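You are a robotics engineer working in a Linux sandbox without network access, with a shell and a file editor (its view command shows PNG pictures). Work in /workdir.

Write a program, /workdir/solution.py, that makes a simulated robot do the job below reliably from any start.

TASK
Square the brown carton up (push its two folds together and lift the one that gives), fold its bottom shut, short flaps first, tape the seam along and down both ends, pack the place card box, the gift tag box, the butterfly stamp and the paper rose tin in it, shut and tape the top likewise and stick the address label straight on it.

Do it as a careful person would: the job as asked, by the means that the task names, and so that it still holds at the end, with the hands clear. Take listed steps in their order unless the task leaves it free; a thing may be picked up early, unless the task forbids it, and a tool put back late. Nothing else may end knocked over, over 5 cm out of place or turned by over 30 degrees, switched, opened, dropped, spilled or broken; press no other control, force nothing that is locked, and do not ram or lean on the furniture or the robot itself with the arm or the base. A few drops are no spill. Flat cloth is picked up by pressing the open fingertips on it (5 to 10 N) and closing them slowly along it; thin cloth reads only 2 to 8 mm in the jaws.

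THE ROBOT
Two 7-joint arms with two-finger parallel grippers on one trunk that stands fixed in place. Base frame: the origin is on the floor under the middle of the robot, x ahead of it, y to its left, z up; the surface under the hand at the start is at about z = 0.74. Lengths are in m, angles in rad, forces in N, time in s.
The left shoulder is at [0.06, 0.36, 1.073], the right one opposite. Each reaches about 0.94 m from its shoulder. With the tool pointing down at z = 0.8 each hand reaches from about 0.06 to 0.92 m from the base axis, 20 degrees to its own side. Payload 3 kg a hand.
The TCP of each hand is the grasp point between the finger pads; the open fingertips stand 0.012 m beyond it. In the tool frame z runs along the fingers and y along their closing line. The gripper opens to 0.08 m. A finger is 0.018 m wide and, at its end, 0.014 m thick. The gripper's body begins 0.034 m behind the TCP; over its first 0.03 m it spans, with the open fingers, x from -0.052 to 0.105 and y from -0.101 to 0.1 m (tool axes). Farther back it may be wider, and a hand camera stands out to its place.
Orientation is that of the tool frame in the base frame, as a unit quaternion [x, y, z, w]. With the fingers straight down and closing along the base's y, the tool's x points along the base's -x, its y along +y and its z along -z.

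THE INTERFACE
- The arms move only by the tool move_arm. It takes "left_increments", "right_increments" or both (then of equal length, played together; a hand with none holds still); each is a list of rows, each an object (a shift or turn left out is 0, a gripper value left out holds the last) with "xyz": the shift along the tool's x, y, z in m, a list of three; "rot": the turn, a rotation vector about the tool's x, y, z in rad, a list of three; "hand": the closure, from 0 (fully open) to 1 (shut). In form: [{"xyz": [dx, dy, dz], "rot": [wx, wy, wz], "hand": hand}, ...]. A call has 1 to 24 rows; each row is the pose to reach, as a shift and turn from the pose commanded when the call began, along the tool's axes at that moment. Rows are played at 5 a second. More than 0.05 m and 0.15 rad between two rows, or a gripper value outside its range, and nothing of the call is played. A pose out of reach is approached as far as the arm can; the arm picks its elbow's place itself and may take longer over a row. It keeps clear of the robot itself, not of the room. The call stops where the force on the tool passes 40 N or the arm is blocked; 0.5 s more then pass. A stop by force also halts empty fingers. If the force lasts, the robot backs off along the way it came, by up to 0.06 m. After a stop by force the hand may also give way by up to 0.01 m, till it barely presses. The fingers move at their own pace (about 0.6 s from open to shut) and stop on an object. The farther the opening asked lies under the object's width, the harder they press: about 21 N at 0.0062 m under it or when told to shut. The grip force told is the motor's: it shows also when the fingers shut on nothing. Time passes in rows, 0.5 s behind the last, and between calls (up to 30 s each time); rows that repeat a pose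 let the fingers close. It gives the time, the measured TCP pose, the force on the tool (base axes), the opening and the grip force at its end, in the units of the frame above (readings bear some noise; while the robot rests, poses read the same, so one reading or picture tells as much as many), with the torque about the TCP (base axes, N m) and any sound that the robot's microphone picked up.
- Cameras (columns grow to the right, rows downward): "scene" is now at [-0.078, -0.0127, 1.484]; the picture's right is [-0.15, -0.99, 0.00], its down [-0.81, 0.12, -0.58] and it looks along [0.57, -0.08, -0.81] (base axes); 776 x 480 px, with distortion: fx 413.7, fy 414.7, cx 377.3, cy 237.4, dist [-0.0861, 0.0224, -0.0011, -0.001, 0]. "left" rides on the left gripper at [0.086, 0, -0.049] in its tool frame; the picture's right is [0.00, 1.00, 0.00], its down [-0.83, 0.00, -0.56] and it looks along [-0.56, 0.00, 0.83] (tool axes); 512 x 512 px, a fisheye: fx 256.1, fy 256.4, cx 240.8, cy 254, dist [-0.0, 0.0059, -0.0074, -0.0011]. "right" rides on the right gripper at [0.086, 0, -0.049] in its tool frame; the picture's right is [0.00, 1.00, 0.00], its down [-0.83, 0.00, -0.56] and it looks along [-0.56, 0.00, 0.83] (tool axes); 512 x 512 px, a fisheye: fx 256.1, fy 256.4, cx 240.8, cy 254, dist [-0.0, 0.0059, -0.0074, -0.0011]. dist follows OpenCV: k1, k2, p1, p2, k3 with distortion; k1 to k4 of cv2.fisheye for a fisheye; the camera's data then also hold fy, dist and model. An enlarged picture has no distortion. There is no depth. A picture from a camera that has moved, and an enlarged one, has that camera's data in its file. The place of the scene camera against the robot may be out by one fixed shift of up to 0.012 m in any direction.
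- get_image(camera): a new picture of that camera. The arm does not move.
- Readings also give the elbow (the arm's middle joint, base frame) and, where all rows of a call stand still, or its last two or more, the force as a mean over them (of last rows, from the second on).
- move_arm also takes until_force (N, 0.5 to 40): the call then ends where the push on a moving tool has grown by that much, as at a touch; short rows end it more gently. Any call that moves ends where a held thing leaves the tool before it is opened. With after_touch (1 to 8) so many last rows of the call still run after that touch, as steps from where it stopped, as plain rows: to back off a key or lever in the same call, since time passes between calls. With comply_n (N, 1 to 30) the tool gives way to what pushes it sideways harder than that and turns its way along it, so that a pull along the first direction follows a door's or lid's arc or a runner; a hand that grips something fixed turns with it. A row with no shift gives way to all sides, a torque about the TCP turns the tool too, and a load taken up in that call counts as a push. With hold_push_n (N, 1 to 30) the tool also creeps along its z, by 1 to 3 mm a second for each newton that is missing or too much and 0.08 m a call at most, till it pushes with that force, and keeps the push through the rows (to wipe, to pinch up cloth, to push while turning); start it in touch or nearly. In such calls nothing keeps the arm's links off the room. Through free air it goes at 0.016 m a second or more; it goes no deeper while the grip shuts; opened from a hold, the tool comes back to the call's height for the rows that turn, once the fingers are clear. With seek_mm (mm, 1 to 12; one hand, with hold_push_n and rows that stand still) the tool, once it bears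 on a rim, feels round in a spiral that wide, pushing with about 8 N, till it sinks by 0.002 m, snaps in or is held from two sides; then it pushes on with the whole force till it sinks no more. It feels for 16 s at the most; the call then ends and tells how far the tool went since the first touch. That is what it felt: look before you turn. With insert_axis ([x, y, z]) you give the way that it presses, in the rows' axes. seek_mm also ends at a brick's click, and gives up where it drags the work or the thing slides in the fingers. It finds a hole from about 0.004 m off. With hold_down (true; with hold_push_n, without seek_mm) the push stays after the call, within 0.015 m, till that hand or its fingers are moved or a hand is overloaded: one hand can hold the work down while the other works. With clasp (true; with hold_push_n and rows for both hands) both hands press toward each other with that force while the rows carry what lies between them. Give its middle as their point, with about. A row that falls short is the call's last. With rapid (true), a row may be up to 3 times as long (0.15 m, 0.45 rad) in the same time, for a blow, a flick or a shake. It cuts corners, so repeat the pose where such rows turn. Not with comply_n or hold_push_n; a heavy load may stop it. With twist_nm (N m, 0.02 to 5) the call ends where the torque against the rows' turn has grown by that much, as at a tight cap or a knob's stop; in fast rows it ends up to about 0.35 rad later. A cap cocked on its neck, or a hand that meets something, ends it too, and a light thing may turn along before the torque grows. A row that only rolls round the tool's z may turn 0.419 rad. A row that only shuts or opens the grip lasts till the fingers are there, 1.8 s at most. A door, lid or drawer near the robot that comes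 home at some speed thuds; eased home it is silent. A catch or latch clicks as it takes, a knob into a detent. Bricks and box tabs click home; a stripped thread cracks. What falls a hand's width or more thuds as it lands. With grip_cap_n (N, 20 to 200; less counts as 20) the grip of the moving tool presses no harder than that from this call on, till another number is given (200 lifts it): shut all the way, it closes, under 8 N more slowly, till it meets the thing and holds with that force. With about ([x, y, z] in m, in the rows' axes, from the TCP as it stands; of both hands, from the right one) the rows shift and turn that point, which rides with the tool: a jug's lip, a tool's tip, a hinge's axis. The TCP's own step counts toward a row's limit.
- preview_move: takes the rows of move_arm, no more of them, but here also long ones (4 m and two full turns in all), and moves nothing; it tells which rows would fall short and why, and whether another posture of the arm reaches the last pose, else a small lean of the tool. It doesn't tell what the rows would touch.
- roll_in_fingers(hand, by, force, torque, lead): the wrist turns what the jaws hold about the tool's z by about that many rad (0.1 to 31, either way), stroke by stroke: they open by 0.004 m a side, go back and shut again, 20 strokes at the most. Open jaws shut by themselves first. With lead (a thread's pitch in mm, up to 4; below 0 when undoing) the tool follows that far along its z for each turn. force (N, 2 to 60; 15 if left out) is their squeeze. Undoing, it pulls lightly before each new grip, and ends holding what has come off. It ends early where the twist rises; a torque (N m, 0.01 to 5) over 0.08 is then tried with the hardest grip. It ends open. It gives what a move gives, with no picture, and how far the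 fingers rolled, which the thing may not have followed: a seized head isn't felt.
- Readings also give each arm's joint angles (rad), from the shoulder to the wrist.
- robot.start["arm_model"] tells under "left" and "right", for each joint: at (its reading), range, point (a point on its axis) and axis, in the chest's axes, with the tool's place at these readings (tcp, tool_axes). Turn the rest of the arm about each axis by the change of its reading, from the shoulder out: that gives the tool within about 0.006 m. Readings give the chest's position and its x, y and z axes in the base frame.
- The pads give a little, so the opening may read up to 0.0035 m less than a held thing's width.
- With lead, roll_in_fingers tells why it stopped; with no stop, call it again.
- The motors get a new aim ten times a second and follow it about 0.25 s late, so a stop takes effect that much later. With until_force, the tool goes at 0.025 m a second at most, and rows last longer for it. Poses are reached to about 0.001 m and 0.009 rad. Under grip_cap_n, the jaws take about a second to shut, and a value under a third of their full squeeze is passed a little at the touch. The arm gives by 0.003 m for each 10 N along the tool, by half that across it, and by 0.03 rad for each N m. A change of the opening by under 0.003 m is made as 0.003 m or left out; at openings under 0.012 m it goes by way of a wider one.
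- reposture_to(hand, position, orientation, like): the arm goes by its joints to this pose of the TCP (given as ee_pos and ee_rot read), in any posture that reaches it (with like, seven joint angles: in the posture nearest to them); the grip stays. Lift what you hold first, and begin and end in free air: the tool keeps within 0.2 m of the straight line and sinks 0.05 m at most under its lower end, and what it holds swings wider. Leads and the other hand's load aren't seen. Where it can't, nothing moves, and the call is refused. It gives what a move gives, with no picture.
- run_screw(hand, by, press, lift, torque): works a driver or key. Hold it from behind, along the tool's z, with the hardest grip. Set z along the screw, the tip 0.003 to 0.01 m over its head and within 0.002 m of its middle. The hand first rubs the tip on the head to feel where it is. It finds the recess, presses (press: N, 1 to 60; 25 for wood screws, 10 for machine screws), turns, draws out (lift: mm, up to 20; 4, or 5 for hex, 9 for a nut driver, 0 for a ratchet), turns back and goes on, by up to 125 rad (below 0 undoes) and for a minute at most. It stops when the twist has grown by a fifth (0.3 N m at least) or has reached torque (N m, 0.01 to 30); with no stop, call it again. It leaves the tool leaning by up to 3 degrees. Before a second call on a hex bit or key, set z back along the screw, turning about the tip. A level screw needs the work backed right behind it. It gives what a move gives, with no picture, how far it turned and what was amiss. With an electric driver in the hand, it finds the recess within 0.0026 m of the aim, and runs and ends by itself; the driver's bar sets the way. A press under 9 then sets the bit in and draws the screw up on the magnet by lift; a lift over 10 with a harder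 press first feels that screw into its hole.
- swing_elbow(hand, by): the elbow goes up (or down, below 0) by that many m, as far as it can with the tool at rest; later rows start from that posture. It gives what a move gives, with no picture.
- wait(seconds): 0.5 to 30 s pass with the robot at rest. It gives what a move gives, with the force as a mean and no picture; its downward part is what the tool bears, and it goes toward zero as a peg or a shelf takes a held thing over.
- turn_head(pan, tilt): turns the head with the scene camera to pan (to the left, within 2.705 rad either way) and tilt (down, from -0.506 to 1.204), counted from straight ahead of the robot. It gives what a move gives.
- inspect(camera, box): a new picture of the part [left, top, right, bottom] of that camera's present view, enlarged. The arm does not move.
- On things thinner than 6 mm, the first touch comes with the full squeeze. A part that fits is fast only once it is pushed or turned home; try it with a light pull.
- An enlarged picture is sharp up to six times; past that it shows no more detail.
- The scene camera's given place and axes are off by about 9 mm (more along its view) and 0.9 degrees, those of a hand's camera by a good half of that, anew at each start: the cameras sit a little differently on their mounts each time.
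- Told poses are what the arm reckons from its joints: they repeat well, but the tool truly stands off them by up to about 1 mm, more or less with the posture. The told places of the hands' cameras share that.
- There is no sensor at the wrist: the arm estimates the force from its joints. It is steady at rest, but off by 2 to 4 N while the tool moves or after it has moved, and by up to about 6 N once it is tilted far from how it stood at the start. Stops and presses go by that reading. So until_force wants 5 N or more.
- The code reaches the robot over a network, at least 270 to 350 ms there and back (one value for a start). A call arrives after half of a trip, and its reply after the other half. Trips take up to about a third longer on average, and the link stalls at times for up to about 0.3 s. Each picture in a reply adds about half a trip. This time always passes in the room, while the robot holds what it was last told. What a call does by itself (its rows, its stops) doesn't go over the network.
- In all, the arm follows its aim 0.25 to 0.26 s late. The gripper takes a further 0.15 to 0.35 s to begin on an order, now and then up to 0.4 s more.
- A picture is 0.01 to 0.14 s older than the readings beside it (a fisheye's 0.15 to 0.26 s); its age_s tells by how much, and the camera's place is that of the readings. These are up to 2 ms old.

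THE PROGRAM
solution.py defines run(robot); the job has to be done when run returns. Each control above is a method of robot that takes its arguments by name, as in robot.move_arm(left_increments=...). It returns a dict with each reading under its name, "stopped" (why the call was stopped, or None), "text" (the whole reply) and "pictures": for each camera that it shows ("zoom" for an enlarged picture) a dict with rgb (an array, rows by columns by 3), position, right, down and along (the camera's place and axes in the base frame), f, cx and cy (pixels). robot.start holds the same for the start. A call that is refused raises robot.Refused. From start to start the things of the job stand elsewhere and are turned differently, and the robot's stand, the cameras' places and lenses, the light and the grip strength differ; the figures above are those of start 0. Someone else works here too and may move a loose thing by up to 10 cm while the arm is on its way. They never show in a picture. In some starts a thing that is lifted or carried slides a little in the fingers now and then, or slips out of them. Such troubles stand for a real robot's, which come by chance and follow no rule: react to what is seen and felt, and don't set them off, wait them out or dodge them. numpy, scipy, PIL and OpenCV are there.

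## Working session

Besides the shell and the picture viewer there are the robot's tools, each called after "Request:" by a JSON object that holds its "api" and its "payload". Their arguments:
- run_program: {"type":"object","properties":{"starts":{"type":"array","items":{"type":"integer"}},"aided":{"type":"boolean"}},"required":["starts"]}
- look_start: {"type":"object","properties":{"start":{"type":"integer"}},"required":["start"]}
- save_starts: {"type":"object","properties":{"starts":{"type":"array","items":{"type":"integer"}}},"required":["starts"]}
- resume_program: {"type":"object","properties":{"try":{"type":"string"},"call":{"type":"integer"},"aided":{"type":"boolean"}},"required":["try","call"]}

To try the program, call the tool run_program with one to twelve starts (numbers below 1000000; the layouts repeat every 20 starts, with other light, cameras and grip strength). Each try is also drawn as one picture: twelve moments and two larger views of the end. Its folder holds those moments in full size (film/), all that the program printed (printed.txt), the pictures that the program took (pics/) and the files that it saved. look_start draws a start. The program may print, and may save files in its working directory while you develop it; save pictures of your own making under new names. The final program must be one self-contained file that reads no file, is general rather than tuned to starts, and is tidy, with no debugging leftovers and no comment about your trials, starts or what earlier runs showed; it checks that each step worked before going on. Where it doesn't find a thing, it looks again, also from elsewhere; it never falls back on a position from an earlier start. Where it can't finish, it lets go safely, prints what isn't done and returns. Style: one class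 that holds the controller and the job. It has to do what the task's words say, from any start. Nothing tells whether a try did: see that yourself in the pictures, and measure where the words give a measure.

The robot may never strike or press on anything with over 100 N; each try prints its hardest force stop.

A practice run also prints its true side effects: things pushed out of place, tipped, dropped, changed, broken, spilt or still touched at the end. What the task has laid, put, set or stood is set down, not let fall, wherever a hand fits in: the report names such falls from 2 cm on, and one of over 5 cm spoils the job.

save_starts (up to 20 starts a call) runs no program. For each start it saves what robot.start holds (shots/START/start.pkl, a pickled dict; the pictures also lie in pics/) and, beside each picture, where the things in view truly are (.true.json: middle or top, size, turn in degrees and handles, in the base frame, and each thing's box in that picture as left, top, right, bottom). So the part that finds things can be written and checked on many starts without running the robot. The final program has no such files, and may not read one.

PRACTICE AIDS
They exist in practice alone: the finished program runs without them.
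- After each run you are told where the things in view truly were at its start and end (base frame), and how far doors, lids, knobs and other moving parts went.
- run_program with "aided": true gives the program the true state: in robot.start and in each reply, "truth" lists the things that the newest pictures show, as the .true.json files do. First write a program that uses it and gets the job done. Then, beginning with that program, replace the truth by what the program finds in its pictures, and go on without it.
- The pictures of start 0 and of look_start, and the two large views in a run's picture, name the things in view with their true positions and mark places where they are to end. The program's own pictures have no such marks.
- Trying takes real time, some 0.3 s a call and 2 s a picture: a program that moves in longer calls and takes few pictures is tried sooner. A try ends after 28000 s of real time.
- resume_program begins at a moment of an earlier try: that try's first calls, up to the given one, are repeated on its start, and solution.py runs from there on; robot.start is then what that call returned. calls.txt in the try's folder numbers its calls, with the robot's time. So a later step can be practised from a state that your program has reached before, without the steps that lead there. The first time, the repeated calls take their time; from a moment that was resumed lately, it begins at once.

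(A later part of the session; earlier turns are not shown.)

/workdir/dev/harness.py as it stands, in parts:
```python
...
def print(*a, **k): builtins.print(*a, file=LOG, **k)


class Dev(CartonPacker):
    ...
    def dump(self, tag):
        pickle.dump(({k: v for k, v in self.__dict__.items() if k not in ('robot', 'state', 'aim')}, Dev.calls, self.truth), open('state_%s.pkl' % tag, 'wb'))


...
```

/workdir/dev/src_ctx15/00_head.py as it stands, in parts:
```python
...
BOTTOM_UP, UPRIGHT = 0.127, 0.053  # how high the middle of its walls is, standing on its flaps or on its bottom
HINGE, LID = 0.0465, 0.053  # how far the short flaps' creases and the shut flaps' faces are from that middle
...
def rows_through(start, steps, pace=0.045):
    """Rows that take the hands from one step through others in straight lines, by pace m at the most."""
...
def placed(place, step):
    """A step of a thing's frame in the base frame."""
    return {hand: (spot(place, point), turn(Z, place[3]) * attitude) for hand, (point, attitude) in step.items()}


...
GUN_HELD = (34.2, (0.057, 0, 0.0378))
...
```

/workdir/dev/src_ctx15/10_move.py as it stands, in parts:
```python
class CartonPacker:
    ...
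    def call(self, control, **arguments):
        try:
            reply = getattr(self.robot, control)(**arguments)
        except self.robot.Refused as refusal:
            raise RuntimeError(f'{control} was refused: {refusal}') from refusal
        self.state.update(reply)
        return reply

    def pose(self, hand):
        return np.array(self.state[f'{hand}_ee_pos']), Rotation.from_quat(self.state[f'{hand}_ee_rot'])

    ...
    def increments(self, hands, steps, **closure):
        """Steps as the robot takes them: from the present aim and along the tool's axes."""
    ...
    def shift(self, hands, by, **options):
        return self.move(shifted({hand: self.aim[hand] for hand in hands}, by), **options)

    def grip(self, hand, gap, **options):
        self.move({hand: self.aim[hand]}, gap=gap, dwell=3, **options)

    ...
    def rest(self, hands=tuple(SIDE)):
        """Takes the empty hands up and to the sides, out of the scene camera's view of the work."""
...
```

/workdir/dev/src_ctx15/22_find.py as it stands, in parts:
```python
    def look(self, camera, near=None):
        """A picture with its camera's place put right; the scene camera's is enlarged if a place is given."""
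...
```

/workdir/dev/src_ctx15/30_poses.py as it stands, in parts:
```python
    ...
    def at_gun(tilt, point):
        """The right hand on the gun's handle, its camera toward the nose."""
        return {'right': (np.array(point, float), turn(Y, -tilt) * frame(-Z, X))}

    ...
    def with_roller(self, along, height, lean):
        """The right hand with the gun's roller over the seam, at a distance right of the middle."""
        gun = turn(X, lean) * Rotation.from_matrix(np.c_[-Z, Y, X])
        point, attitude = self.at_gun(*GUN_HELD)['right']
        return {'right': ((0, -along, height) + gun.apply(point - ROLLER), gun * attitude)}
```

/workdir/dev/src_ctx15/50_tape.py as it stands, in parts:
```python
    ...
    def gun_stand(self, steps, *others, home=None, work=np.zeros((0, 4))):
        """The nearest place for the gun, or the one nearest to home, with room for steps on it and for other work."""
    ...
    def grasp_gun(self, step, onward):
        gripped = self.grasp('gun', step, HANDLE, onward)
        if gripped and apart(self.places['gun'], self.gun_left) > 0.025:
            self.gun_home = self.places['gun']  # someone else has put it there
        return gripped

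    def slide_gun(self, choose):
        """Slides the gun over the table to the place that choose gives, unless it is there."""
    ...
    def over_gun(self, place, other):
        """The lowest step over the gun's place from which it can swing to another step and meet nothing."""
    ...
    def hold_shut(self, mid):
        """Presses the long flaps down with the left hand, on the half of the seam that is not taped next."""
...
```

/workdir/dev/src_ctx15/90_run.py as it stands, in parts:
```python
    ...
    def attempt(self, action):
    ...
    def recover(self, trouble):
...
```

```bash
cd /workdir && cat src/50_tape.py src/90_run.py
```

```text
    # ------------------------------------------------------------------ the tape

    def grasp(self, name, step, width, onward=(), spare=0.022, tolerance=0.008):
        """Takes a step onto a thing and grips it. Gives up if the hand's camera shows it elsewhere than it was."""
        hand, = step
        place, opening, before = self.places[name], width + spare, backed(step, 0.04)
        self.hover(place, step, 0.09, opening, onward)
        if not self.see(name, self.look(hand)):
            self.rest()
            self.find(name)
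            return False
        if apart(self.places[name], place) > 0.012:
            return False
        place = self.places[name]
        self.play(place, before)
        if (self.play(place, step, pace=0.005, until_force=14)
                and self.see(name, self.look(hand), shown=0.7) and apart(self.places[name], place) < tolerance):
            self.places[name] = place
            self.grip(hand, 0)
            if abs(self.gap(hand) - width) < 0.006:
                return True
            self.grip(hand, opening)
        self.play(place, before, pace=0.01)
        return False

    def gun_stand(self, steps, *others, home=None, work=np.zeros((0, 4))):
        """The nearest place for the gun, or the one nearest to home, with room for steps on it and for other work."""
        gun, things = self.places['gun'], {*self.around_carton(), *others} - {'gun'}
        places = self.grid(gun, np.arange(-26, 27) * 0.005, np.arange(-16, 17) * 0.005, np.arange(-2, 3) * 6)
        outline = np.vstack([block(*part[:4], 0, count=3) for part in BULK['gun']])
        way = apart(places, gun)
        room = np.min([self.room_to_slide(outline, gun, places, things), self.room(self.swept(steps), places, things),
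                       self.room(self.swept([self.on_handle()]), places, things) + (way == 0),
                       self.room(self.beads(disc(0, 0, 0.02, 0)), places, ['table edge']),
                       self.room_left('gun', places, work)], axis=0)
        strain = 0.05 * way + self.cramp(steps, places, GUN_SPAN) / 4
        merit = np.minimum(room, 0.012) - (strain if home is None else apart(places, home) / 5)
        return gun if merit[way.argmin()] > merit.max() - 0.004 else places[merit.argmax()]

    def grasp_gun(self, step, onward):
        gripped = self.grasp('gun', step, HANDLE, onward)
        if gripped and apart(self.places['gun'], self.gun_left) > 0.025:
            self.gun_home = self.places['gun']  # someone else has put it there
        return gripped

    def slide_gun(self, choose):
        """Slides the gun over the table to the place that choose gives, unless it is there."""
        for _ in range(6):
            goal, step = choose(), self.on_handle()
            if apart(goal, self.places['gun']) == 0:
                return
            if self.grasp_gun(step, [placed(goal, step)]):
                self.play(goal, step, pace=0.006)
                self.grip('right', 2 * HANDLE)
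                self.places['gun'] = self.gun_left = goal
                self.shift(['right'], 0.03 * Z)
                return
        raise RuntimeError('the gun could not be moved')

    def over_gun(self, place, other):
        """The lowest step over the gun's place from which it can swing to another step and meet nothing."""
        (point, attitude), things = self.at_gun(*GUN_HELD)['right'], set(self.around_carton()) - {'gun'}
        corners = np.vstack([block(*part[:4], z, count=3)[:, :3] for part in BULK['gun'] for z in (0, part[4])])
        balls = np.vstack([self.beads(attitude.inv().apply(corners - point)), HAND])
        for height in (0.12, 0.16, 0.2, 0.24):
            step = placed(place, {'right': (point + height * Z, attitude)})
            way = [{'right': blend(step['right'], other['right'], share)} for share in np.linspace(0, 1, 11)]
            if self.room(self.swept(way, balls), np.zeros((1, 4)), things)[0] > 0.025:
                break
        return step

    def take_gun(self, goal):
        """Picks the gun up and carries it to a step."""
        step = self.at_gun(*GUN_HELD)
        for _ in range(6):
            self.slide_gun(lambda: self.gun_stand([step], 'site', 'carton'))
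            if self.grasp_gun(step, [self.over_gun(self.places['gun'], goal), goal]):
                self.held['right'], self.gun_left = 'gun', self.places['gun']
                self.shift(['right'], 0.04 * Z, pace=0.008)
                return self.move(self.over_gun(self.places['gun'], goal), goal)
        raise RuntimeError('the gun could not be gripped')

    def put_gun_down(self):
        place, step = self.gun_left, self.at_gun(*GUN_HELD)
        if self.lowering:
            self.carry('right', *self.lowering[:2])
            self.move(*self.lowering[2:], pace=0.012)
        else:
            self.carry('right', self.over_gun(place, self.aim), placed(place, shifted(step, 0.04 * Z)))
            self.play(place, shifted(step, 0.008 * Z), pace=0.008)
            self.play(place, shifted(step, -0.002 * Z), pace=0.002, until_force=14)
        del self.held['right']
        self.places['gun'], self.lowering = place, None
        self.grip('right', 2 * HANDLE)
        self.move(backed({'right': self.aim['right']}, 0.06), pace=0.02)

    def retrieve_gun(self, name):
        """Lifts the fallen gun by its butt, so that it hangs nose down, and lays it right side up near its stand."""
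        def plan(facing):
            step = shifted(self.at_butt(facing), -DROOP * Z * (name != 'gun'))
            laid = facing if name == 'gun' else -facing
            arc = [self.at_butt(laid, angle) for angle in range(80, -1, -8)]
            self.places['gun'] = self.gun_left
            goal = self.gun_stand(arc[::2], 'carton')
            merit = sum(min(self.room(self.swept([end]), there[None], things)[0], 0.01) - self.cramp([end], there[None], 0.3)[0]
                        for end, there in ((step, place), (arc[-1], goal)))
            return merit, facing, step, goal, course(goal, [self.hanging(laid, 0), shifted(arc[0], 0.03 * Z), *arc])

        things = {*self.around_carton(), 'carton'} - {'gun'}
        for _ in range(4):
            place = self.places[name]
            _, facing, step, goal, lowering = max(plan(1), plan(-1))
            self.places[name] = place
            lifted, plumb = course(place, [self.hanging(facing, HANG), self.hanging(facing, 0)])
            way = [lifted, plumb, *self.swivel(plumb, lowering[0])]
            if self.grasp(name, step, HANDLE, way + lowering, tolerance=0.035):
                self.held['right'], self.gun_left, self.lowering = 'gun', goal, lowering
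                self.move(lifted, pace=0.012)
                self.move(*way[1:], pace=0.02)
                self.put_gun_down()
                self.rest()
                self.gun_left = self.find('gun')
                return
        raise RuntimeError('the fallen gun could not be gripped')

    @staticmethod
    def swivel(start, end):
        """Steps between two of the right hand, which points down, that turn it the way round that its wrist allows."""
        (point, attitude), (goal, _) = start['right'], end['right']
        first, last = (np.degrees(np.arctan2(*step['right'][1].apply(X)[1::-1])) for step in (start, end))
        angle = wrap(last - 280) - wrap(first - 280)
        return [{'right': (point + share * (goal - point), turn(Z, share * angle) * attitude)} for share in (0.33, 0.67)]

    def tidy_gun(self):
        """Brings the gun back to where it belongs."""
        for _ in range(2):
            if apart(self.find('gun'), self.gun_home) > 0.025:
                self.slide_gun(lambda: self.gun_stand([self.on_handle()], 'carton', home=self.gun_home))
                self.rest()

    def hold_shut(self, mid):
        """Presses the long flaps down with the left hand, on the half of the seam that is not taped next."""
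        top = mid + LID
        place = self.approach('carton', self.on_seam(top), 0.11, 0.08)
        self.play(place, self.on_seam(top + 0.06), pace=0.012)
        self.play(place, self.on_seam(top + 0.008), pace=0.005, gap=0.06)
        self.held['left'], self.shapes = 'flaps', standing(mid, 90)
        self.see('carton', self.look('scene', place), 0.03, shown=0.5)
        self.shapes = standing(mid, 42) + standing(mid, 90)

    def release_flaps(self):
        del self.held['left']
        self.shift(['left'], 0.06 * Z, pace=0.01)

    def stroke(self, top):
        """Rolls tape from the middle of the seam to its right end and on down the end wall."""
        def steps(*rows):
            return [placed(place, self.with_roller(along, top + height, lean)) for along, height, lean in rows]

        def roll(*rows, pace):
            self.move(*steps(*rows), pace=pace)

        place = self.places['carton']
        self.take_gun(*steps((0.17, 0.08, 45)))
        self.prepare('right', self.aim['right'], steps((-0.012, 0.04, 30), (-0.012, 0, 30), (0.111, 0, 50), (0.125, 0, 80),
                                                       (0.118, -0.06, 80), (0.21, 0.04, 55)), most=0.8)
        roll((-0.012, 0.04, 30), pace=0.045)
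        roll((-0.012, 0.017, 30), pace=0.006)
        level = 0.017 - self.press('right', -Z, 7.5, 0.025)
        roll((0.04, level, 35), (0.08, level, 43), (0.111, level, 50), pace=0.01)
        roll((0.119, level + 0.001, 65), (0.125, level, 80), (0.129, level - 0.004, 80), (0.129, level - 0.011, 80), pace=0.004)
        wall = 0.129 - self.press('right', heading(place[3] + 90), 6, 0.022)
        roll((wall, level - 0.06, 80), (wall, level - 0.06, 80), (wall + 0.01, level - 0.06, 80), pace=0.005)
        roll((0.17, -0.03, 72), (0.21, 0.04, 55), pace=0.02)

    def taped(self, top):
        """Whether the tape, which is redder than the card, covers the right half of the seam and runs down the end."""
        self.hover(self.places['carton'], {'right': (np.array([0, -0.15, top]), frame(-Z, -Y))}, 0.1, 0.08)
        picture = self.look('right')
        if not self.see('carton', picture):
            return False
        red, green, _ = np.moveaxis(cv2.GaussianBlur(picture['rgb'].astype(np.float32), (0, 0), 1) / picture['white'], 2, 0)
        redness = np.log((red + 0.02) / (green + 0.02))
        line = np.array([(0, -y, top) for y in np.arange(0, 0.106, 0.005)]
                        + [(0, -END, top - depth) for depth in np.arange(0.012, 0.046, 0.004)])
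        tints = {x: self.sample(picture, redness, spot(self.places['carton'], line + x * X)) for x in (-0.042, -0.011, 0.011, 0.042)}
        lead = np.minimum(tints[-0.011] - tints[-0.042], tints[0.011] - tints[0.042])
        return median_filter(lead, 3).min() > 0.06

    def tape_half(self, mid):
        for _ in range(3):
            if self.taped(mid + LID):
                return self.leave(self.places['carton'], standing(mid, 90), 0)
            self.rest()
            self.hold_shut(mid)
            self.stroke(mid + LID)
            self.put_gun_down()
            self.release_flaps()
            self.rest(['left'])
        raise RuntimeError('the tape does not hold')

    def taping(self, mid):
        """The arm can roll tape toward the right only, so the carton is turned for the second half of the seam."""
        return (lambda: self.tape_half(mid), lambda: self.turn_on(mid, 1, 100, -80),
                lambda: self.turn_on(mid, -1, 0, 0), lambda: self.tape_half(mid))

    # ------------------------------------------------------------------ the job

    def steps(self):
        """What is to be done, each step with its actions. An action that fails can be begun again."""
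        return [('find the things', self.survey),
                ('square the carton up', self.make_room, self.square_up),
                ('stand it bottom up', self.stand_up),
                ('fold the bottom shut', lambda: self.fold_flaps(BOTTOM_UP, 0)),
                ('tape the bottom', *self.taping(BOTTOM_UP)),
                ('turn the carton over', self.lay_down, self.set_upright),
                ('spread the top flaps', self.spread_flaps),
                *((f'pack the {name}', lambda name=name: self.pack(name)) for name in GOODS),
                ('fold the top shut', lambda: self.fold_flaps(UPRIGHT, SPREAD)),
                ('tape the top', *self.taping(UPRIGHT), self.tidy_gun),
                ('stick the label on', self.lay_label, self.smooth_label)]

    def let_go(self):
        """Puts back what the hands carry, lets go of all else and takes them away."""
        for hand in SIDE:
            self.aim[hand], name = self.pose(hand), self.held.get(hand)
            if name == 'gun':
                self.shift([hand], 0.06 * Z - 0.06 * heading(self.places['carton'][3] + 90), pace=0.01)
                self.put_gun_down()
            elif name in GOODS:
                self.put_back(name)
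            elif name is None:
                self.shift([hand], 0.02 * Z, pace=0.005, gap=min(self.gap(hand) + 0.015, 0.08), roughly=True)
        if 'left' in self.held:
            self.release_flaps()
        self.rest()

    def put_label_back(self, hand):
        place = within(self.places['feeder'], (0.02, 0, 0, 0))
        self.make_way(hand)
        self.hover(place, self.laying(hand)[0], 0.02, None)
        self.play(place, *self.laying(hand), pace=0.005)
        self.release_label(hand, place)
        self.rest()

    def attempt(self, action):
        self.jams = []
        for _ in range(3):
            try:
                if self.stray:
                    self.find_stray()
                action()
                return True
            except RuntimeError as trouble:
                if not self.recover(trouble):
                    break
        return False

    def recover(self, trouble):
        print(f'Trouble: {trouble}.')
        for _ in range(3):
            try:
                self.let_go()
                return True
            except RuntimeError as error:
                print(f'Trouble in letting go: {error}.')
        return False

    def run(self):
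        steps = self.steps()
        while steps and all(self.attempt(action) for action in steps[0][1:]):
            steps.pop(0)
        for hand in [hand for hand, name in self.held.items() if name == 'label']:
            self.attempt(lambda: self.put_label_back(hand))
        print('Not done: ' + ', '.join(step[0] for step in steps) + '.' if steps else 'The job is done.')


def run(robot):
    CartonPacker(robot).run()
```

```bash
cd /workdir && cat dev/harness.py dev/x31.py && cat src/60_pack.py && sed -n 1,400p src/30_poses.py | grep -n "def " && grep -n -A14 "def at_gun\|def at_butt\|def hanging\|def on_handle\|def hover\|def approach" src/30_poses.py src/40_carton.py | cut -d- -f3- | cut -c1-170
```

```text
# ======================= practice harness =======================
import pickle, base64, traceback, sys
np.set_printoptions(precision=3, suppress=True, linewidth=200)
import builtins
LOG = open('log.txt', 'w', buffering=1)
def print(*a, **k): builtins.print(*a, file=LOG, **k)


class Dev(CartonPacker):
    calls = 0
    elbow = 0
    last = None
    truth = {}
    rel = {}

    def prepare(self, hand, pose, steps, **k):
        self.leeways = []; n = Dev.calls; super().prepare(hand, pose, steps, **k)
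        now = np.array([self.state[hand + '_joint angles']]); a = self.leeways[0]; fr = [f.name for f in traceback.extract_stack() if f.name not in ('hover', 'approach', 'prepare', 'grasp', 'grasp_gun')][-1]
        b = self.strain(hand, now, self.aim[hand], [{hand: pose}, *steps])[0] if Dev.calls > n else a
        if b > 1.0 or 'P' in VERBOSE and Dev.calls > n: print('  #%d STRAIN' % Dev.calls, fr, hand, '%.2f -> %.2f (best %.2f)' % (a, b, min(self.leeways[:2])), now[0].round(1))

    def strain(self, *a):
        r = super().strain(*a); self.leeways.append(r.min(initial=9)); return r

    def call(self, control, **k):
        Dev.calls += 1
        before = {h: (list(self.state[h + '_joint angles']), self.aim[h][0].copy(), self.aim[h][1].as_quat()) for h in SIDE}; t0 = self.state['time_s']
        r = super().call(control, **k)
        self.note(control, k, before, t0, r)
        for t in r.get('truth') or []:
            self.truth[t['name']] = t
        for h, n in self.held.items():
            m = {'gun': 'red parcel tape gun', 'label': 'address label'}.get(n, n)
            if n != 'label' and any(t['name'] == m for t in r.get('truth') or []) and control != 'get_image' and control != 'inspect':
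                t = self.truth[m]; p, R = self.pose(h)
                rel = np.r_[R.inv().apply(np.array(t['centre']) - p), R.inv().apply(np.array(t['handles'][0]) - p) if n == 'gun' else []] * 1e3
                old = Dev.rel.get(h)
                if old is None or old[0] != n or np.abs(rel - old[1]).max() > 2.5:
                    print('  #%d INHAND' % Dev.calls, n, np.round(rel), 'tilt', t['tilt'], 'gap %.4f' % self.gap(h), traceback.extract_stack()[-4].name); Dev.rel[h] = (n, rel)
        for h in SIDE:
            if h not in self.held: Dev.rel.pop(h, None)
        if 'right_elbow' in r and r['right_elbow'][1] < (self.wall or -0.72) + 0.04 and r['right_elbow'][1] < Dev.elbow - 0.005:
            Dev.elbow = r['right_elbow'][1]; print('  #%d ELBOW' % Dev.calls, np.round(r['right_elbow'], 3), [f.name + ':%d' % f.lineno for f in traceback.extract_stack()[-6:-2]])
        if control == 'preview_move' and 'every row' not in r['text']: print('  #%d PREVIEW' % Dev.calls, list(k), [f.name for f in traceback.extract_stack()[-6:-3]], r['text'][22:160].replace('\n', ' '))
        if r.get('stopped') and 'set_down' not in [f.name for f in traceback.extract_stack()]: print('  #%d STOP' % Dev.calls, r['stopped'][:120], [f.name for f in traceback.extract_stack()[-5:-1]])
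        if VERBOSE and control in ('move_arm', 'reposture_to'):
            fr = [f for f in traceback.extract_stack() if f.name not in ('call', 'move', 'play', 'shift', 'grip', 'rise', 'press', 'repose', 'hover', 'rest', 'roll', 'fold')][-1]
            if fr.name in VERBOSE and not (self.last == (fr.lineno, tuple(np.round(self.force('right') / 3))) and fr.name == 'stroke') and not any(f.name in ('rest', 'hover') for f in traceback.extract_stack()):
                print('  #%d %s:%d' % (Dev.calls, fr.name, fr.lineno), *[h[0] + str(np.round(self.force(h), 1)) + ' %.3f' % self.gap(h) for h in SIDE if h + '_increments' in k or k.get('hand') == h], self.folds() if 'F' in VERBOSE else '', self.gun() if 'G' in VERBOSE and self.held.get('right') == 'gun' else '', *([np.round(self.state[h + '_joint angles'], 1) for h in SIDE if h + '_increments' in k or k.get('hand') == h] if 'Q' in VERBOSE else []))
            self.last = (fr.lineno, tuple(np.round(self.force('right') / 3)))
        return r

    jlog = []

    def note(self, control, k, before, t0, r):
        if control in ('move_arm', 'reposture_to', 'preview_move', 'swing_elbow'):
            Dev.jlog.append(dict(n=Dev.calls, control=control, k=k, before=before, dt=self.state['time_s'] - t0, stopped=r.get('stopped'), text=r.get('text', '')[:300] if control == 'preview_move' else '',
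                                 after={h: (list(self.state[h + '_joint angles']), *[np.array(self.state[h + e]) for e in ('_ee_pos', '_ee_rot', '_elbow', '_force')]) for h in SIDE},
                                 stack=[f.name for f in traceback.extract_stack()[-10:-2]]))

    def repose(self, hand, pose, like):
        before = {h: (list(self.state[h + '_joint angles']), self.aim[h][0].copy(), self.aim[h][1].as_quat()) for h in SIDE}; t0 = self.state['time_s']
        Dev.calls += 1; rp = self.robot; me = self
        class Spy:
            Refused = rp.Refused
            def reposture_to(s, **k):
                try: return rp.reposture_to(**k)
                except rp.Refused as e: me.why = str(e); raise
        self.robot = Spy()
        try: ok = super().repose(hand, pose, like)
        finally: self.robot = rp
        self.note('reposture_to', dict(hand=hand, like=list(like), ok=ok), before, t0, {})
        fr = [f.name for f in traceback.extract_stack()]
        if not ok: print('  #%d repose' % Dev.calls, hand, fr[-4:-2], np.round(like, 1), self.why[:110])
        return ok

    def folds(self):
        return ' '.join(sorted(''.join(w[0] for w in n.split()[2:]) + '%d' % t['now'] for n, t in self.truth.items() if n.startswith('brown carton') and 'now' in t and abs(t['now']) >= 1 and 'left wall' not in n and 'back wall' not in n))

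    def gun(self):
        t = self.truth['red parcel tape gun']; p, R = self.pose('right'); h = np.array(t['handles'][0]); d = R.inv().apply(np.array(t['centre']) - h)
        beta = np.degrees(np.arctan2(d[2], d[0])); q = turn(Y, beta).apply(R.inv().apply(p - h))
        return 'gun beta %.1f side %.1f a %.1f b %.1f c %.1f' % (beta, d[1] * 1e3, q[0] * 1e3, q[1] * 1e3, -q[2] * 1e3)

    def true_place(self, n):
        m = {'flat carton': 'brown carton', 'carton': 'brown carton', 'gun': 'red parcel tape gun', 'upturned gun': 'red parcel tape gun', 'label': 'address label', 'laid label': 'address label', 'feeder': 'address label', 'board': 'order board', 'leaflet': 'carton leaflet'}.get(n, n)
        if m not in self.truth: return None
        t = self.truth[m]; c = np.array(t['centre']); y = t['yaw']
        if 'gun' in n: c = np.array(t['handles'][0])
        if n in ('flat carton', 'label', 'laid label', 'feeder', 'leaflet', 'carton') or 'box' in n: y += 90
        if n == 'leaflet': c = c - heading(y) * 0.0965
        if n == 'carton' and 'brown carton back wall' in self.truth:
            c = (c + self.truth['brown carton back wall']['centre']) / 2
        return np.r_[c, y]

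    def err(self, n):
        t = self.true_place(n)
        if t is None: return ''
        e = self.places[n] - t
        return '%s %.1f %.1f %.1f' % (n[:6], e[0] * 1e3, e[1] * 1e3, 0 if 'tin' in n else wrap(e[3], 90 if 'stamp' in n or n == 'carton' else 180))

    def fit(self, *a, **k):
        r = super().fit(*a, **k); self.scores = getattr(self, 'scores', []) + [r[1]]; return r

    def see(self, name, picture, *a, **k):
        old = self.places[name]; self.scores = []; ok = super().see(name, picture, *a, **k)
        if 'S' in VERBOSE or name == 'laid label' or (not ok and name != 'label'): print('  #%d see' % Dev.calls, name, ok, 'score %.2f' % max(self.scores), 'moved', np.round((self.places[name] - old)[[0, 1, 3]] * (1e3, 1e3, 1), 1), 'err', self.err(name))
        elif apart(self.places[name], old) > 0.025 and 'survey' not in [f.name for f in traceback.extract_stack()]: print('  #%d MOVED' % Dev.calls, name, np.round((self.places[name] - old)[[0, 1, 3]] * (1e3, 1e3, 1), 1), 'err', self.err(name), [f.name for f in traceback.extract_stack()[-5:-1]])
        return ok

    def taped(self, top):
        ok = super().taped(top); print('  #%d taped' % Dev.calls, ok, self.err('carton')); return ok

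    def recover(self, trouble):
        print('TROUBLE at call', Dev.calls, 't %.0f' % self.state['time_s'], [f.name + ':%d' % f.lineno for f in traceback.extract_tb(trouble.__traceback__)[1:]])
        for h in SIDE: print('TROUBLE', h, self.pose(h)[0], self.force(h), np.round(self.state[h + '_joint angles'], 2))
        self.look('scene'); Dev.calls += 0
        return super().recover(trouble)

    def look(self, camera, near=None):
        p = super().look(camera, near)
        if traceback.extract_stack()[-2].name in ('peel_label', 'find_stray', 'lay_label'):
            pickle.dump((p, dict(self.places), dict(self.truth), self.pose('right'), self.pose('left')), open('look_%s_%d.pkl' % (traceback.extract_stack()[-2].name, Dev.calls), 'wb'))
        return p

    def dump(self, tag):
        pickle.dump(({k: v for k, v in self.__dict__.items() if k not in ('robot', 'state', 'aim')}, Dev.calls, self.truth), open('state_%s.pkl' % tag, 'wb'))


def run(robot):
    if 'arm_model' not in robot.start: robot.start['arm_model'] = pickle.loads(base64.b64decode(SAVED))[0]['arms']
    s = Dev(robot)
    if SAVED:
        d, Dev.calls, Dev.truth = pickle.loads(base64.b64decode(SAVED)); s.wall = -0.8; s.__dict__.update(d)
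    try:
        for k, (what, *actions) in list(enumerate(s.steps()))[FIRST:LAST]:
            if not all(s.attempt(a) for a in actions): raise RuntimeError('gave up: ' + what)
            if s.scene is not None: s.scene = {**s.scene, 'rgb': np.broadcast_to(np.uint8(0), s.scene['rgb'].shape)}
            s.dump(k + 1); Dev.elbow = 0
            print('== %d %s: call %d t %.0f' % (k + 1, what, Dev.calls, s.state['time_s']), s.places.get('carton', ''), s.folds() if 'carton' in s.places else '', s.err('carton') if 'carton' in s.places else 'wall %.2f' % s.wall)
            if 'pack' in what: print('   ', *['%s %s' % (n[:5], np.round(np.r_[turn(Z, -s.places['carton'][3]).apply(s.truth[n]['centre'] - s.places['carton'][:3]) * 1e3, s.truth[n]['yaw'] or 0, s.truth[n].get('tilt', 0)])) for n in GOODS if n not in s.places])
        if LAST > 13:
            s.look('scene', s.places['carton']); t = s.truth['address label']; f = s.truth['brown carton front top flap']; w = s.truth['brown carton']['yaw']
            print('LABEL off', np.round(turn(Z, -w).apply(np.array(t['centre']) - f['centre']) * 1e3), 'yaw', wrap(t['yaw'] - w - 90, 180), t['foot_top_z'])
        EXTRA(s)
    except Exception:
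        print('FAILED at call', Dev.calls, repr(sys.exc_info()[1]), [f.name + ':%d' % f.lineno for f in traceback.extract_tb(sys.exc_info()[2])[1:]])
        for h in SIDE: print(h, s.pose(h)[0], s.force(h), np.round(s.state[h + '_joint angles'], 2))
        s.look('scene')
    pickle.dump((Dev.jlog, robot.start.get('arm_model')), open('joints.pkl', 'wb'))

def EXTRA(s):
    s.stray = 'gun'; s.places['gun'] = np.array([0.37, -0.075, TABLE, 0]); s.wall = -0.8; s.shapes = standing(BOTTOM_UP, 42)
    s.rest(); print(s.attempt(lambda: None)); print('END', s.places['gun'], s.truth['red parcel tape gun'])

    # ------------------------------------------------------------------ the goods

    def grasps(self, name, cartons):
        """The ways round in which a thing can be gripped, and their merits with the open carton at each of the places.

        What counts is room for the hand, reach, and little turning on the way to the carton."""
        (length, width, _), place, steps, merits = GOODS[name], self.places[name], [], []
        for yaw in range(0, 360, 180 if length > width else 90 if SEARCH[name][0] else 15):
            steps.append(placed(np.array([0, 0, 0, yaw]), self.at_goods(name)))
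            step = placed(place, steps[-1])
            hand = self.swept([step, backed(step, 0.04)])
            room = np.minimum(self.room_left('open carton', cartons, hand), self.room(hand, np.zeros((1, 4)), ['leaflet']))
            stretch = max(np.linalg.norm(wrist('left', step['left'])) - 0.76, 0)
            merits.append(np.minimum(room, 0.02) - abs(wrap(place[3] + yaw - 165)) / 20000 - stretch)
        return steps, np.array(merits)

    def best_grasp(self, name):
        steps, merits = self.grasps(name, self.places['carton'][None])
        return steps[merits.argmax()]

    def set_down(self, step):
        """Lowers what the left hand carries until it stands, at about this step, and lets go."""
        self.move(shifted(step, 0.025 * Z), pace=0.015)
        self.move(shifted(step, -0.002 * Z), pace=0.002, until_force=6)
        self.grip('left', GOODS[self.held.pop('left')][1] + 0.012)
        self.shift(['left'], 0.03 * Z, pace=0.01)
        self.rise(['left'])

    def pack(self, name):
        width, (_, _, x, z) = GOODS[name][1], STOWAGE[name]
        spares = (0.016, 0.014, 0.01, 0.005, 0.01, 0.005)  # ever less, in case a finger lands on a neighbour
        if not any(self.grasp(name, self.best_grasp(name), width, spare=spare) for spare in spares):
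            raise RuntimeError(f'the {name} could not be gripped')
        self.held['left'] = name
        self.shift(['left'], 0.04 * Z, pace=0.01)
        stowed = placed(np.array([x, 0, z, 180]), self.at_goods(name))
        self.set_down(placed(self.approach('carton', stowed, 0.2 - z, None), stowed))
        del self.places[name]

    def topple(self, name):
        """Grips a thing that stands on its edge, leans it past its balance to the side with more room, and lets go."""
        def leant(angle):
            pivot, spin = np.sign(angle) * width / 2 * Y, turn(X, -angle)
            return {'left': (pivot + spin.apply((height - 0.003) * Z - pivot) + 0.003 * Z, spin * attitude)}

        (_, height, width), place = GOODS[self.stray], self.places[name]
        attitude = frame(-Z, -np.copysign(1, heading(place[3])[0]) * X)
        others = {*self.around_carton(), 'carton'} - {self.stray, 'board'}
        angle = max((-42, 42), key=lambda angle: self.room(self.swept([leant(angle)]), place[None], others)[0])
        if self.grasp(name, leant(0), width, [placed(place, leant(angle))], tolerance=0.02):
            self.play(self.places[name], *(leant(share * angle) for share in (0.25, 0.5, 0.75, 1)), pace=0.004, until_force=12)
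            self.grip('left', width + 0.025)
            self.move(backed({'left': self.aim['left']}, 0.05), pace=0.01)
        self.rest(['left'])

    def lay_flat(self, name):
        """Looks from above at a thing that has fallen, and topples it if it has landed on its edge."""
        for _ in range(4):
            view = self.view('left', name)
            self.move(shifted(view, 0.12 * Z), view, gap=0.08)
            name = self.lie(self.look('left'), 0.07, 0.006)
            if name == self.stray:
                return
            self.topple(name)
        raise RuntimeError(f'the {self.stray} does not lie flat')

    def put_back(self, name):
        place, step = self.places[name], self.best_grasp(name)
        self.hover(place, step, 0.06, None)
        self.set_down(placed(place, step))

4:    def inward(hand, point, tilt, roll=0):
9:    def on_flat(self, height):
14:    def at_folds(self, angle, squeeze, right_tilt=8, left_angle=0, left_tilt=8, shift=0):
20:    def raising(self):
26:    def overbending(self):
31:    def squaring(self):
35:    def clasp(self, hold, angle, gap, lift=0.0):
44:    def at_short_flaps(hinge, angle, radius, tilt, face=1):
57:    def at_long_flaps(hinge, angle, radius, tilt, face=1):
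68:    def beside_long_flaps(hinge, spread):
75:    def at_corners(diagonal, height, gap):
84:    def on_seam(top):
88:    def at_gun(tilt, point):
93:    def on_handle():
98:    def at_butt(facing, angle=0):
104:    def hanging(facing, lean):
109:    def at_goods(name):
115:    def at_label(hand, along, height):
123:    def on_label(hand, along, height, tilt=0):
127:    def with_roller(self, along, height, lean):
src/30_poses.py:88:    def at_gun(tilt, point):
        """The right hand on the gun's handle, its camera toward the nose."""
        return {'right': (np.array(point, float), turn(Y, -tilt) * frame(-Z, X))}

    @staticmethod
src/30_poses.py:93:    def on_handle():
        """The right hand on the top of the gun's handle, where it passes over the label feeder, leaning forward."""
        return {'right': (np.array([0.043, 0, 0.0475]), turn(Y, 15) * DOWN)}

    @staticmethod
src/30_poses.py:98:    def at_butt(facing, angle=0):
        """The right hand on the butt of a gun that is raised about its nose, the camera toward that (1) or away (-1)."""
        lean = np.interp(angle, (0, 40), (0 if facing > 0 else -18, HANG))
        return {'right': (NOSE + turn(Y, angle).apply(BUTT - NOSE), turn(Y, -lean) * frame(-Z, facing * X))}

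    @staticmethod
src/30_poses.py:104:    def hanging(facing, lean):
        """The right hand high over the gun's place, the gun hanging from it by its butt."""
        return {'right': (BUTT + (0.1, 0, 0.36), turn(Y, -lean) * frame(-Z, facing * X))}

    @staticmethod
    def at_goods(name):
        """The left hand across a thing, pitched so that its camera stays above the carton's wall."""
        pitch, along, _, _ = STOWAGE[name]
        return {'left': (np.array([along, 0, GOODS[name][2] - 0.003]), turn(Y, -pitch) * frame(-Z, X))}

    @staticmethod
    def at_label(hand, along, height):
        """The fingertips over the label's middle line, slanting so that they close across its faces.

        The left hand comes in askew, which keeps its wrist off the right shoulder."""

src/40_carton.py:6:    def hover(self, place, step, height, gap, onward=()):
        """Comes down to some way above a step, in a posture in which the arms can take it and the onward ones."""
        goal = placed(place, shifted(step, height * Z))
        aloft = max([1.05] + [TABLE + corners[:, 2].max() + 0.11 for corners in self.shapes])
        above = overhead(goal, aloft)
        self.rise(goal, aloft)
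        for hand in goal:
            steps = [other for other in (goal, placed(place, step), *onward) if hand in other]
            self.prepare(hand, above[hand], [*steps, overhead(steps[-1])])
        self.move(above, above, goal, gap=gap)

src/40_carton.py:17:    def approach(self, name, step, height, gap, onward=()):
        """Hovers over a thing and looks whether it is still there; if not, finds it anew and comes again."""
        hidden = False
        for _ in range(4):
            place = self.places[name]
            self.hover(place, step, height, gap, onward)
            shows = self.see(name, self.look('scene', place), shown=0.5)
            if apart(self.places[name], place) < 0.014 and (shows or hidden):
                self.places[name] = place
                return place
            self.rest()
            self.places[name] = place
            hidden = apart(self.find(name), place) < 0.014
        raise RuntimeError(f'the {name} does not stay in one place')
```

```bash
cd /workdir && cat > dev/x34.py <<'EOF'

def EXTRA(s):
    rng = np.random.default_rng(int(abs(s.places['gun'][0]) * 1e6))
    def tell(tag):
        s.look('scene'); t = s.truth['red parcel tape gun']
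        print(tag, '#%d' % Dev.calls, np.round(t['centre'], 3), 'h', np.round(t['handles'][0], 3), 'yaw', t['yaw'], 'tilt', t['tilt'], t['foot_top_z'])
    for n in range(5):
        s.hold_shut(BOTTOM_UP)
        goal = placed(s.places['carton'], s.with_roller(0.17, BOTTOM_UP + LID + 0.08, 45))
        step = s.at_gun(*GUN_HELD)
        for _ in range(6):
            s.slide_gun(lambda: s.gun_stand([step], 'site', 'carton'))
            if s.grasp_gun(step, [s.over_gun(s.places['gun'], goal), goal]): break
        s.held['right'], s.gun_left = 'gun', s.places['gun']
        try:
            s.shift(['right'], 0.04 * Z, pace=0.008)
            rows = rows_through({'right': s.aim['right']}, [s.over_gun(s.places['gun'], goal), goal])
            k = rng.integers(1, len(rows))
            inc = s.increments(['right'], rows[:k + 3])
            for r in inc['right_increments'][max(k - 2, 0):]: r['hand'] = 0.62
            s.call('move_arm', **inc); s.aim['right'] = s.pose('right')
            print('DROP', n, 'row', k, 'of', len(rows), s.aim['right'][0])
            s.grip('right', 0)
        except RuntimeError as e:
            s.recover(e)
        tell('LIES'); s.dump('d%d' % n)
        ok = s.attempt(lambda: None)
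        tell('AFTER %s' % ok)
        if not ok or s.truth['red parcel tape gun']['tilt'] > 5: break
        s.rest()
EOF
python3 tools/build.py 0 4 -x dev/x34.py
```

```text
(no output)
```

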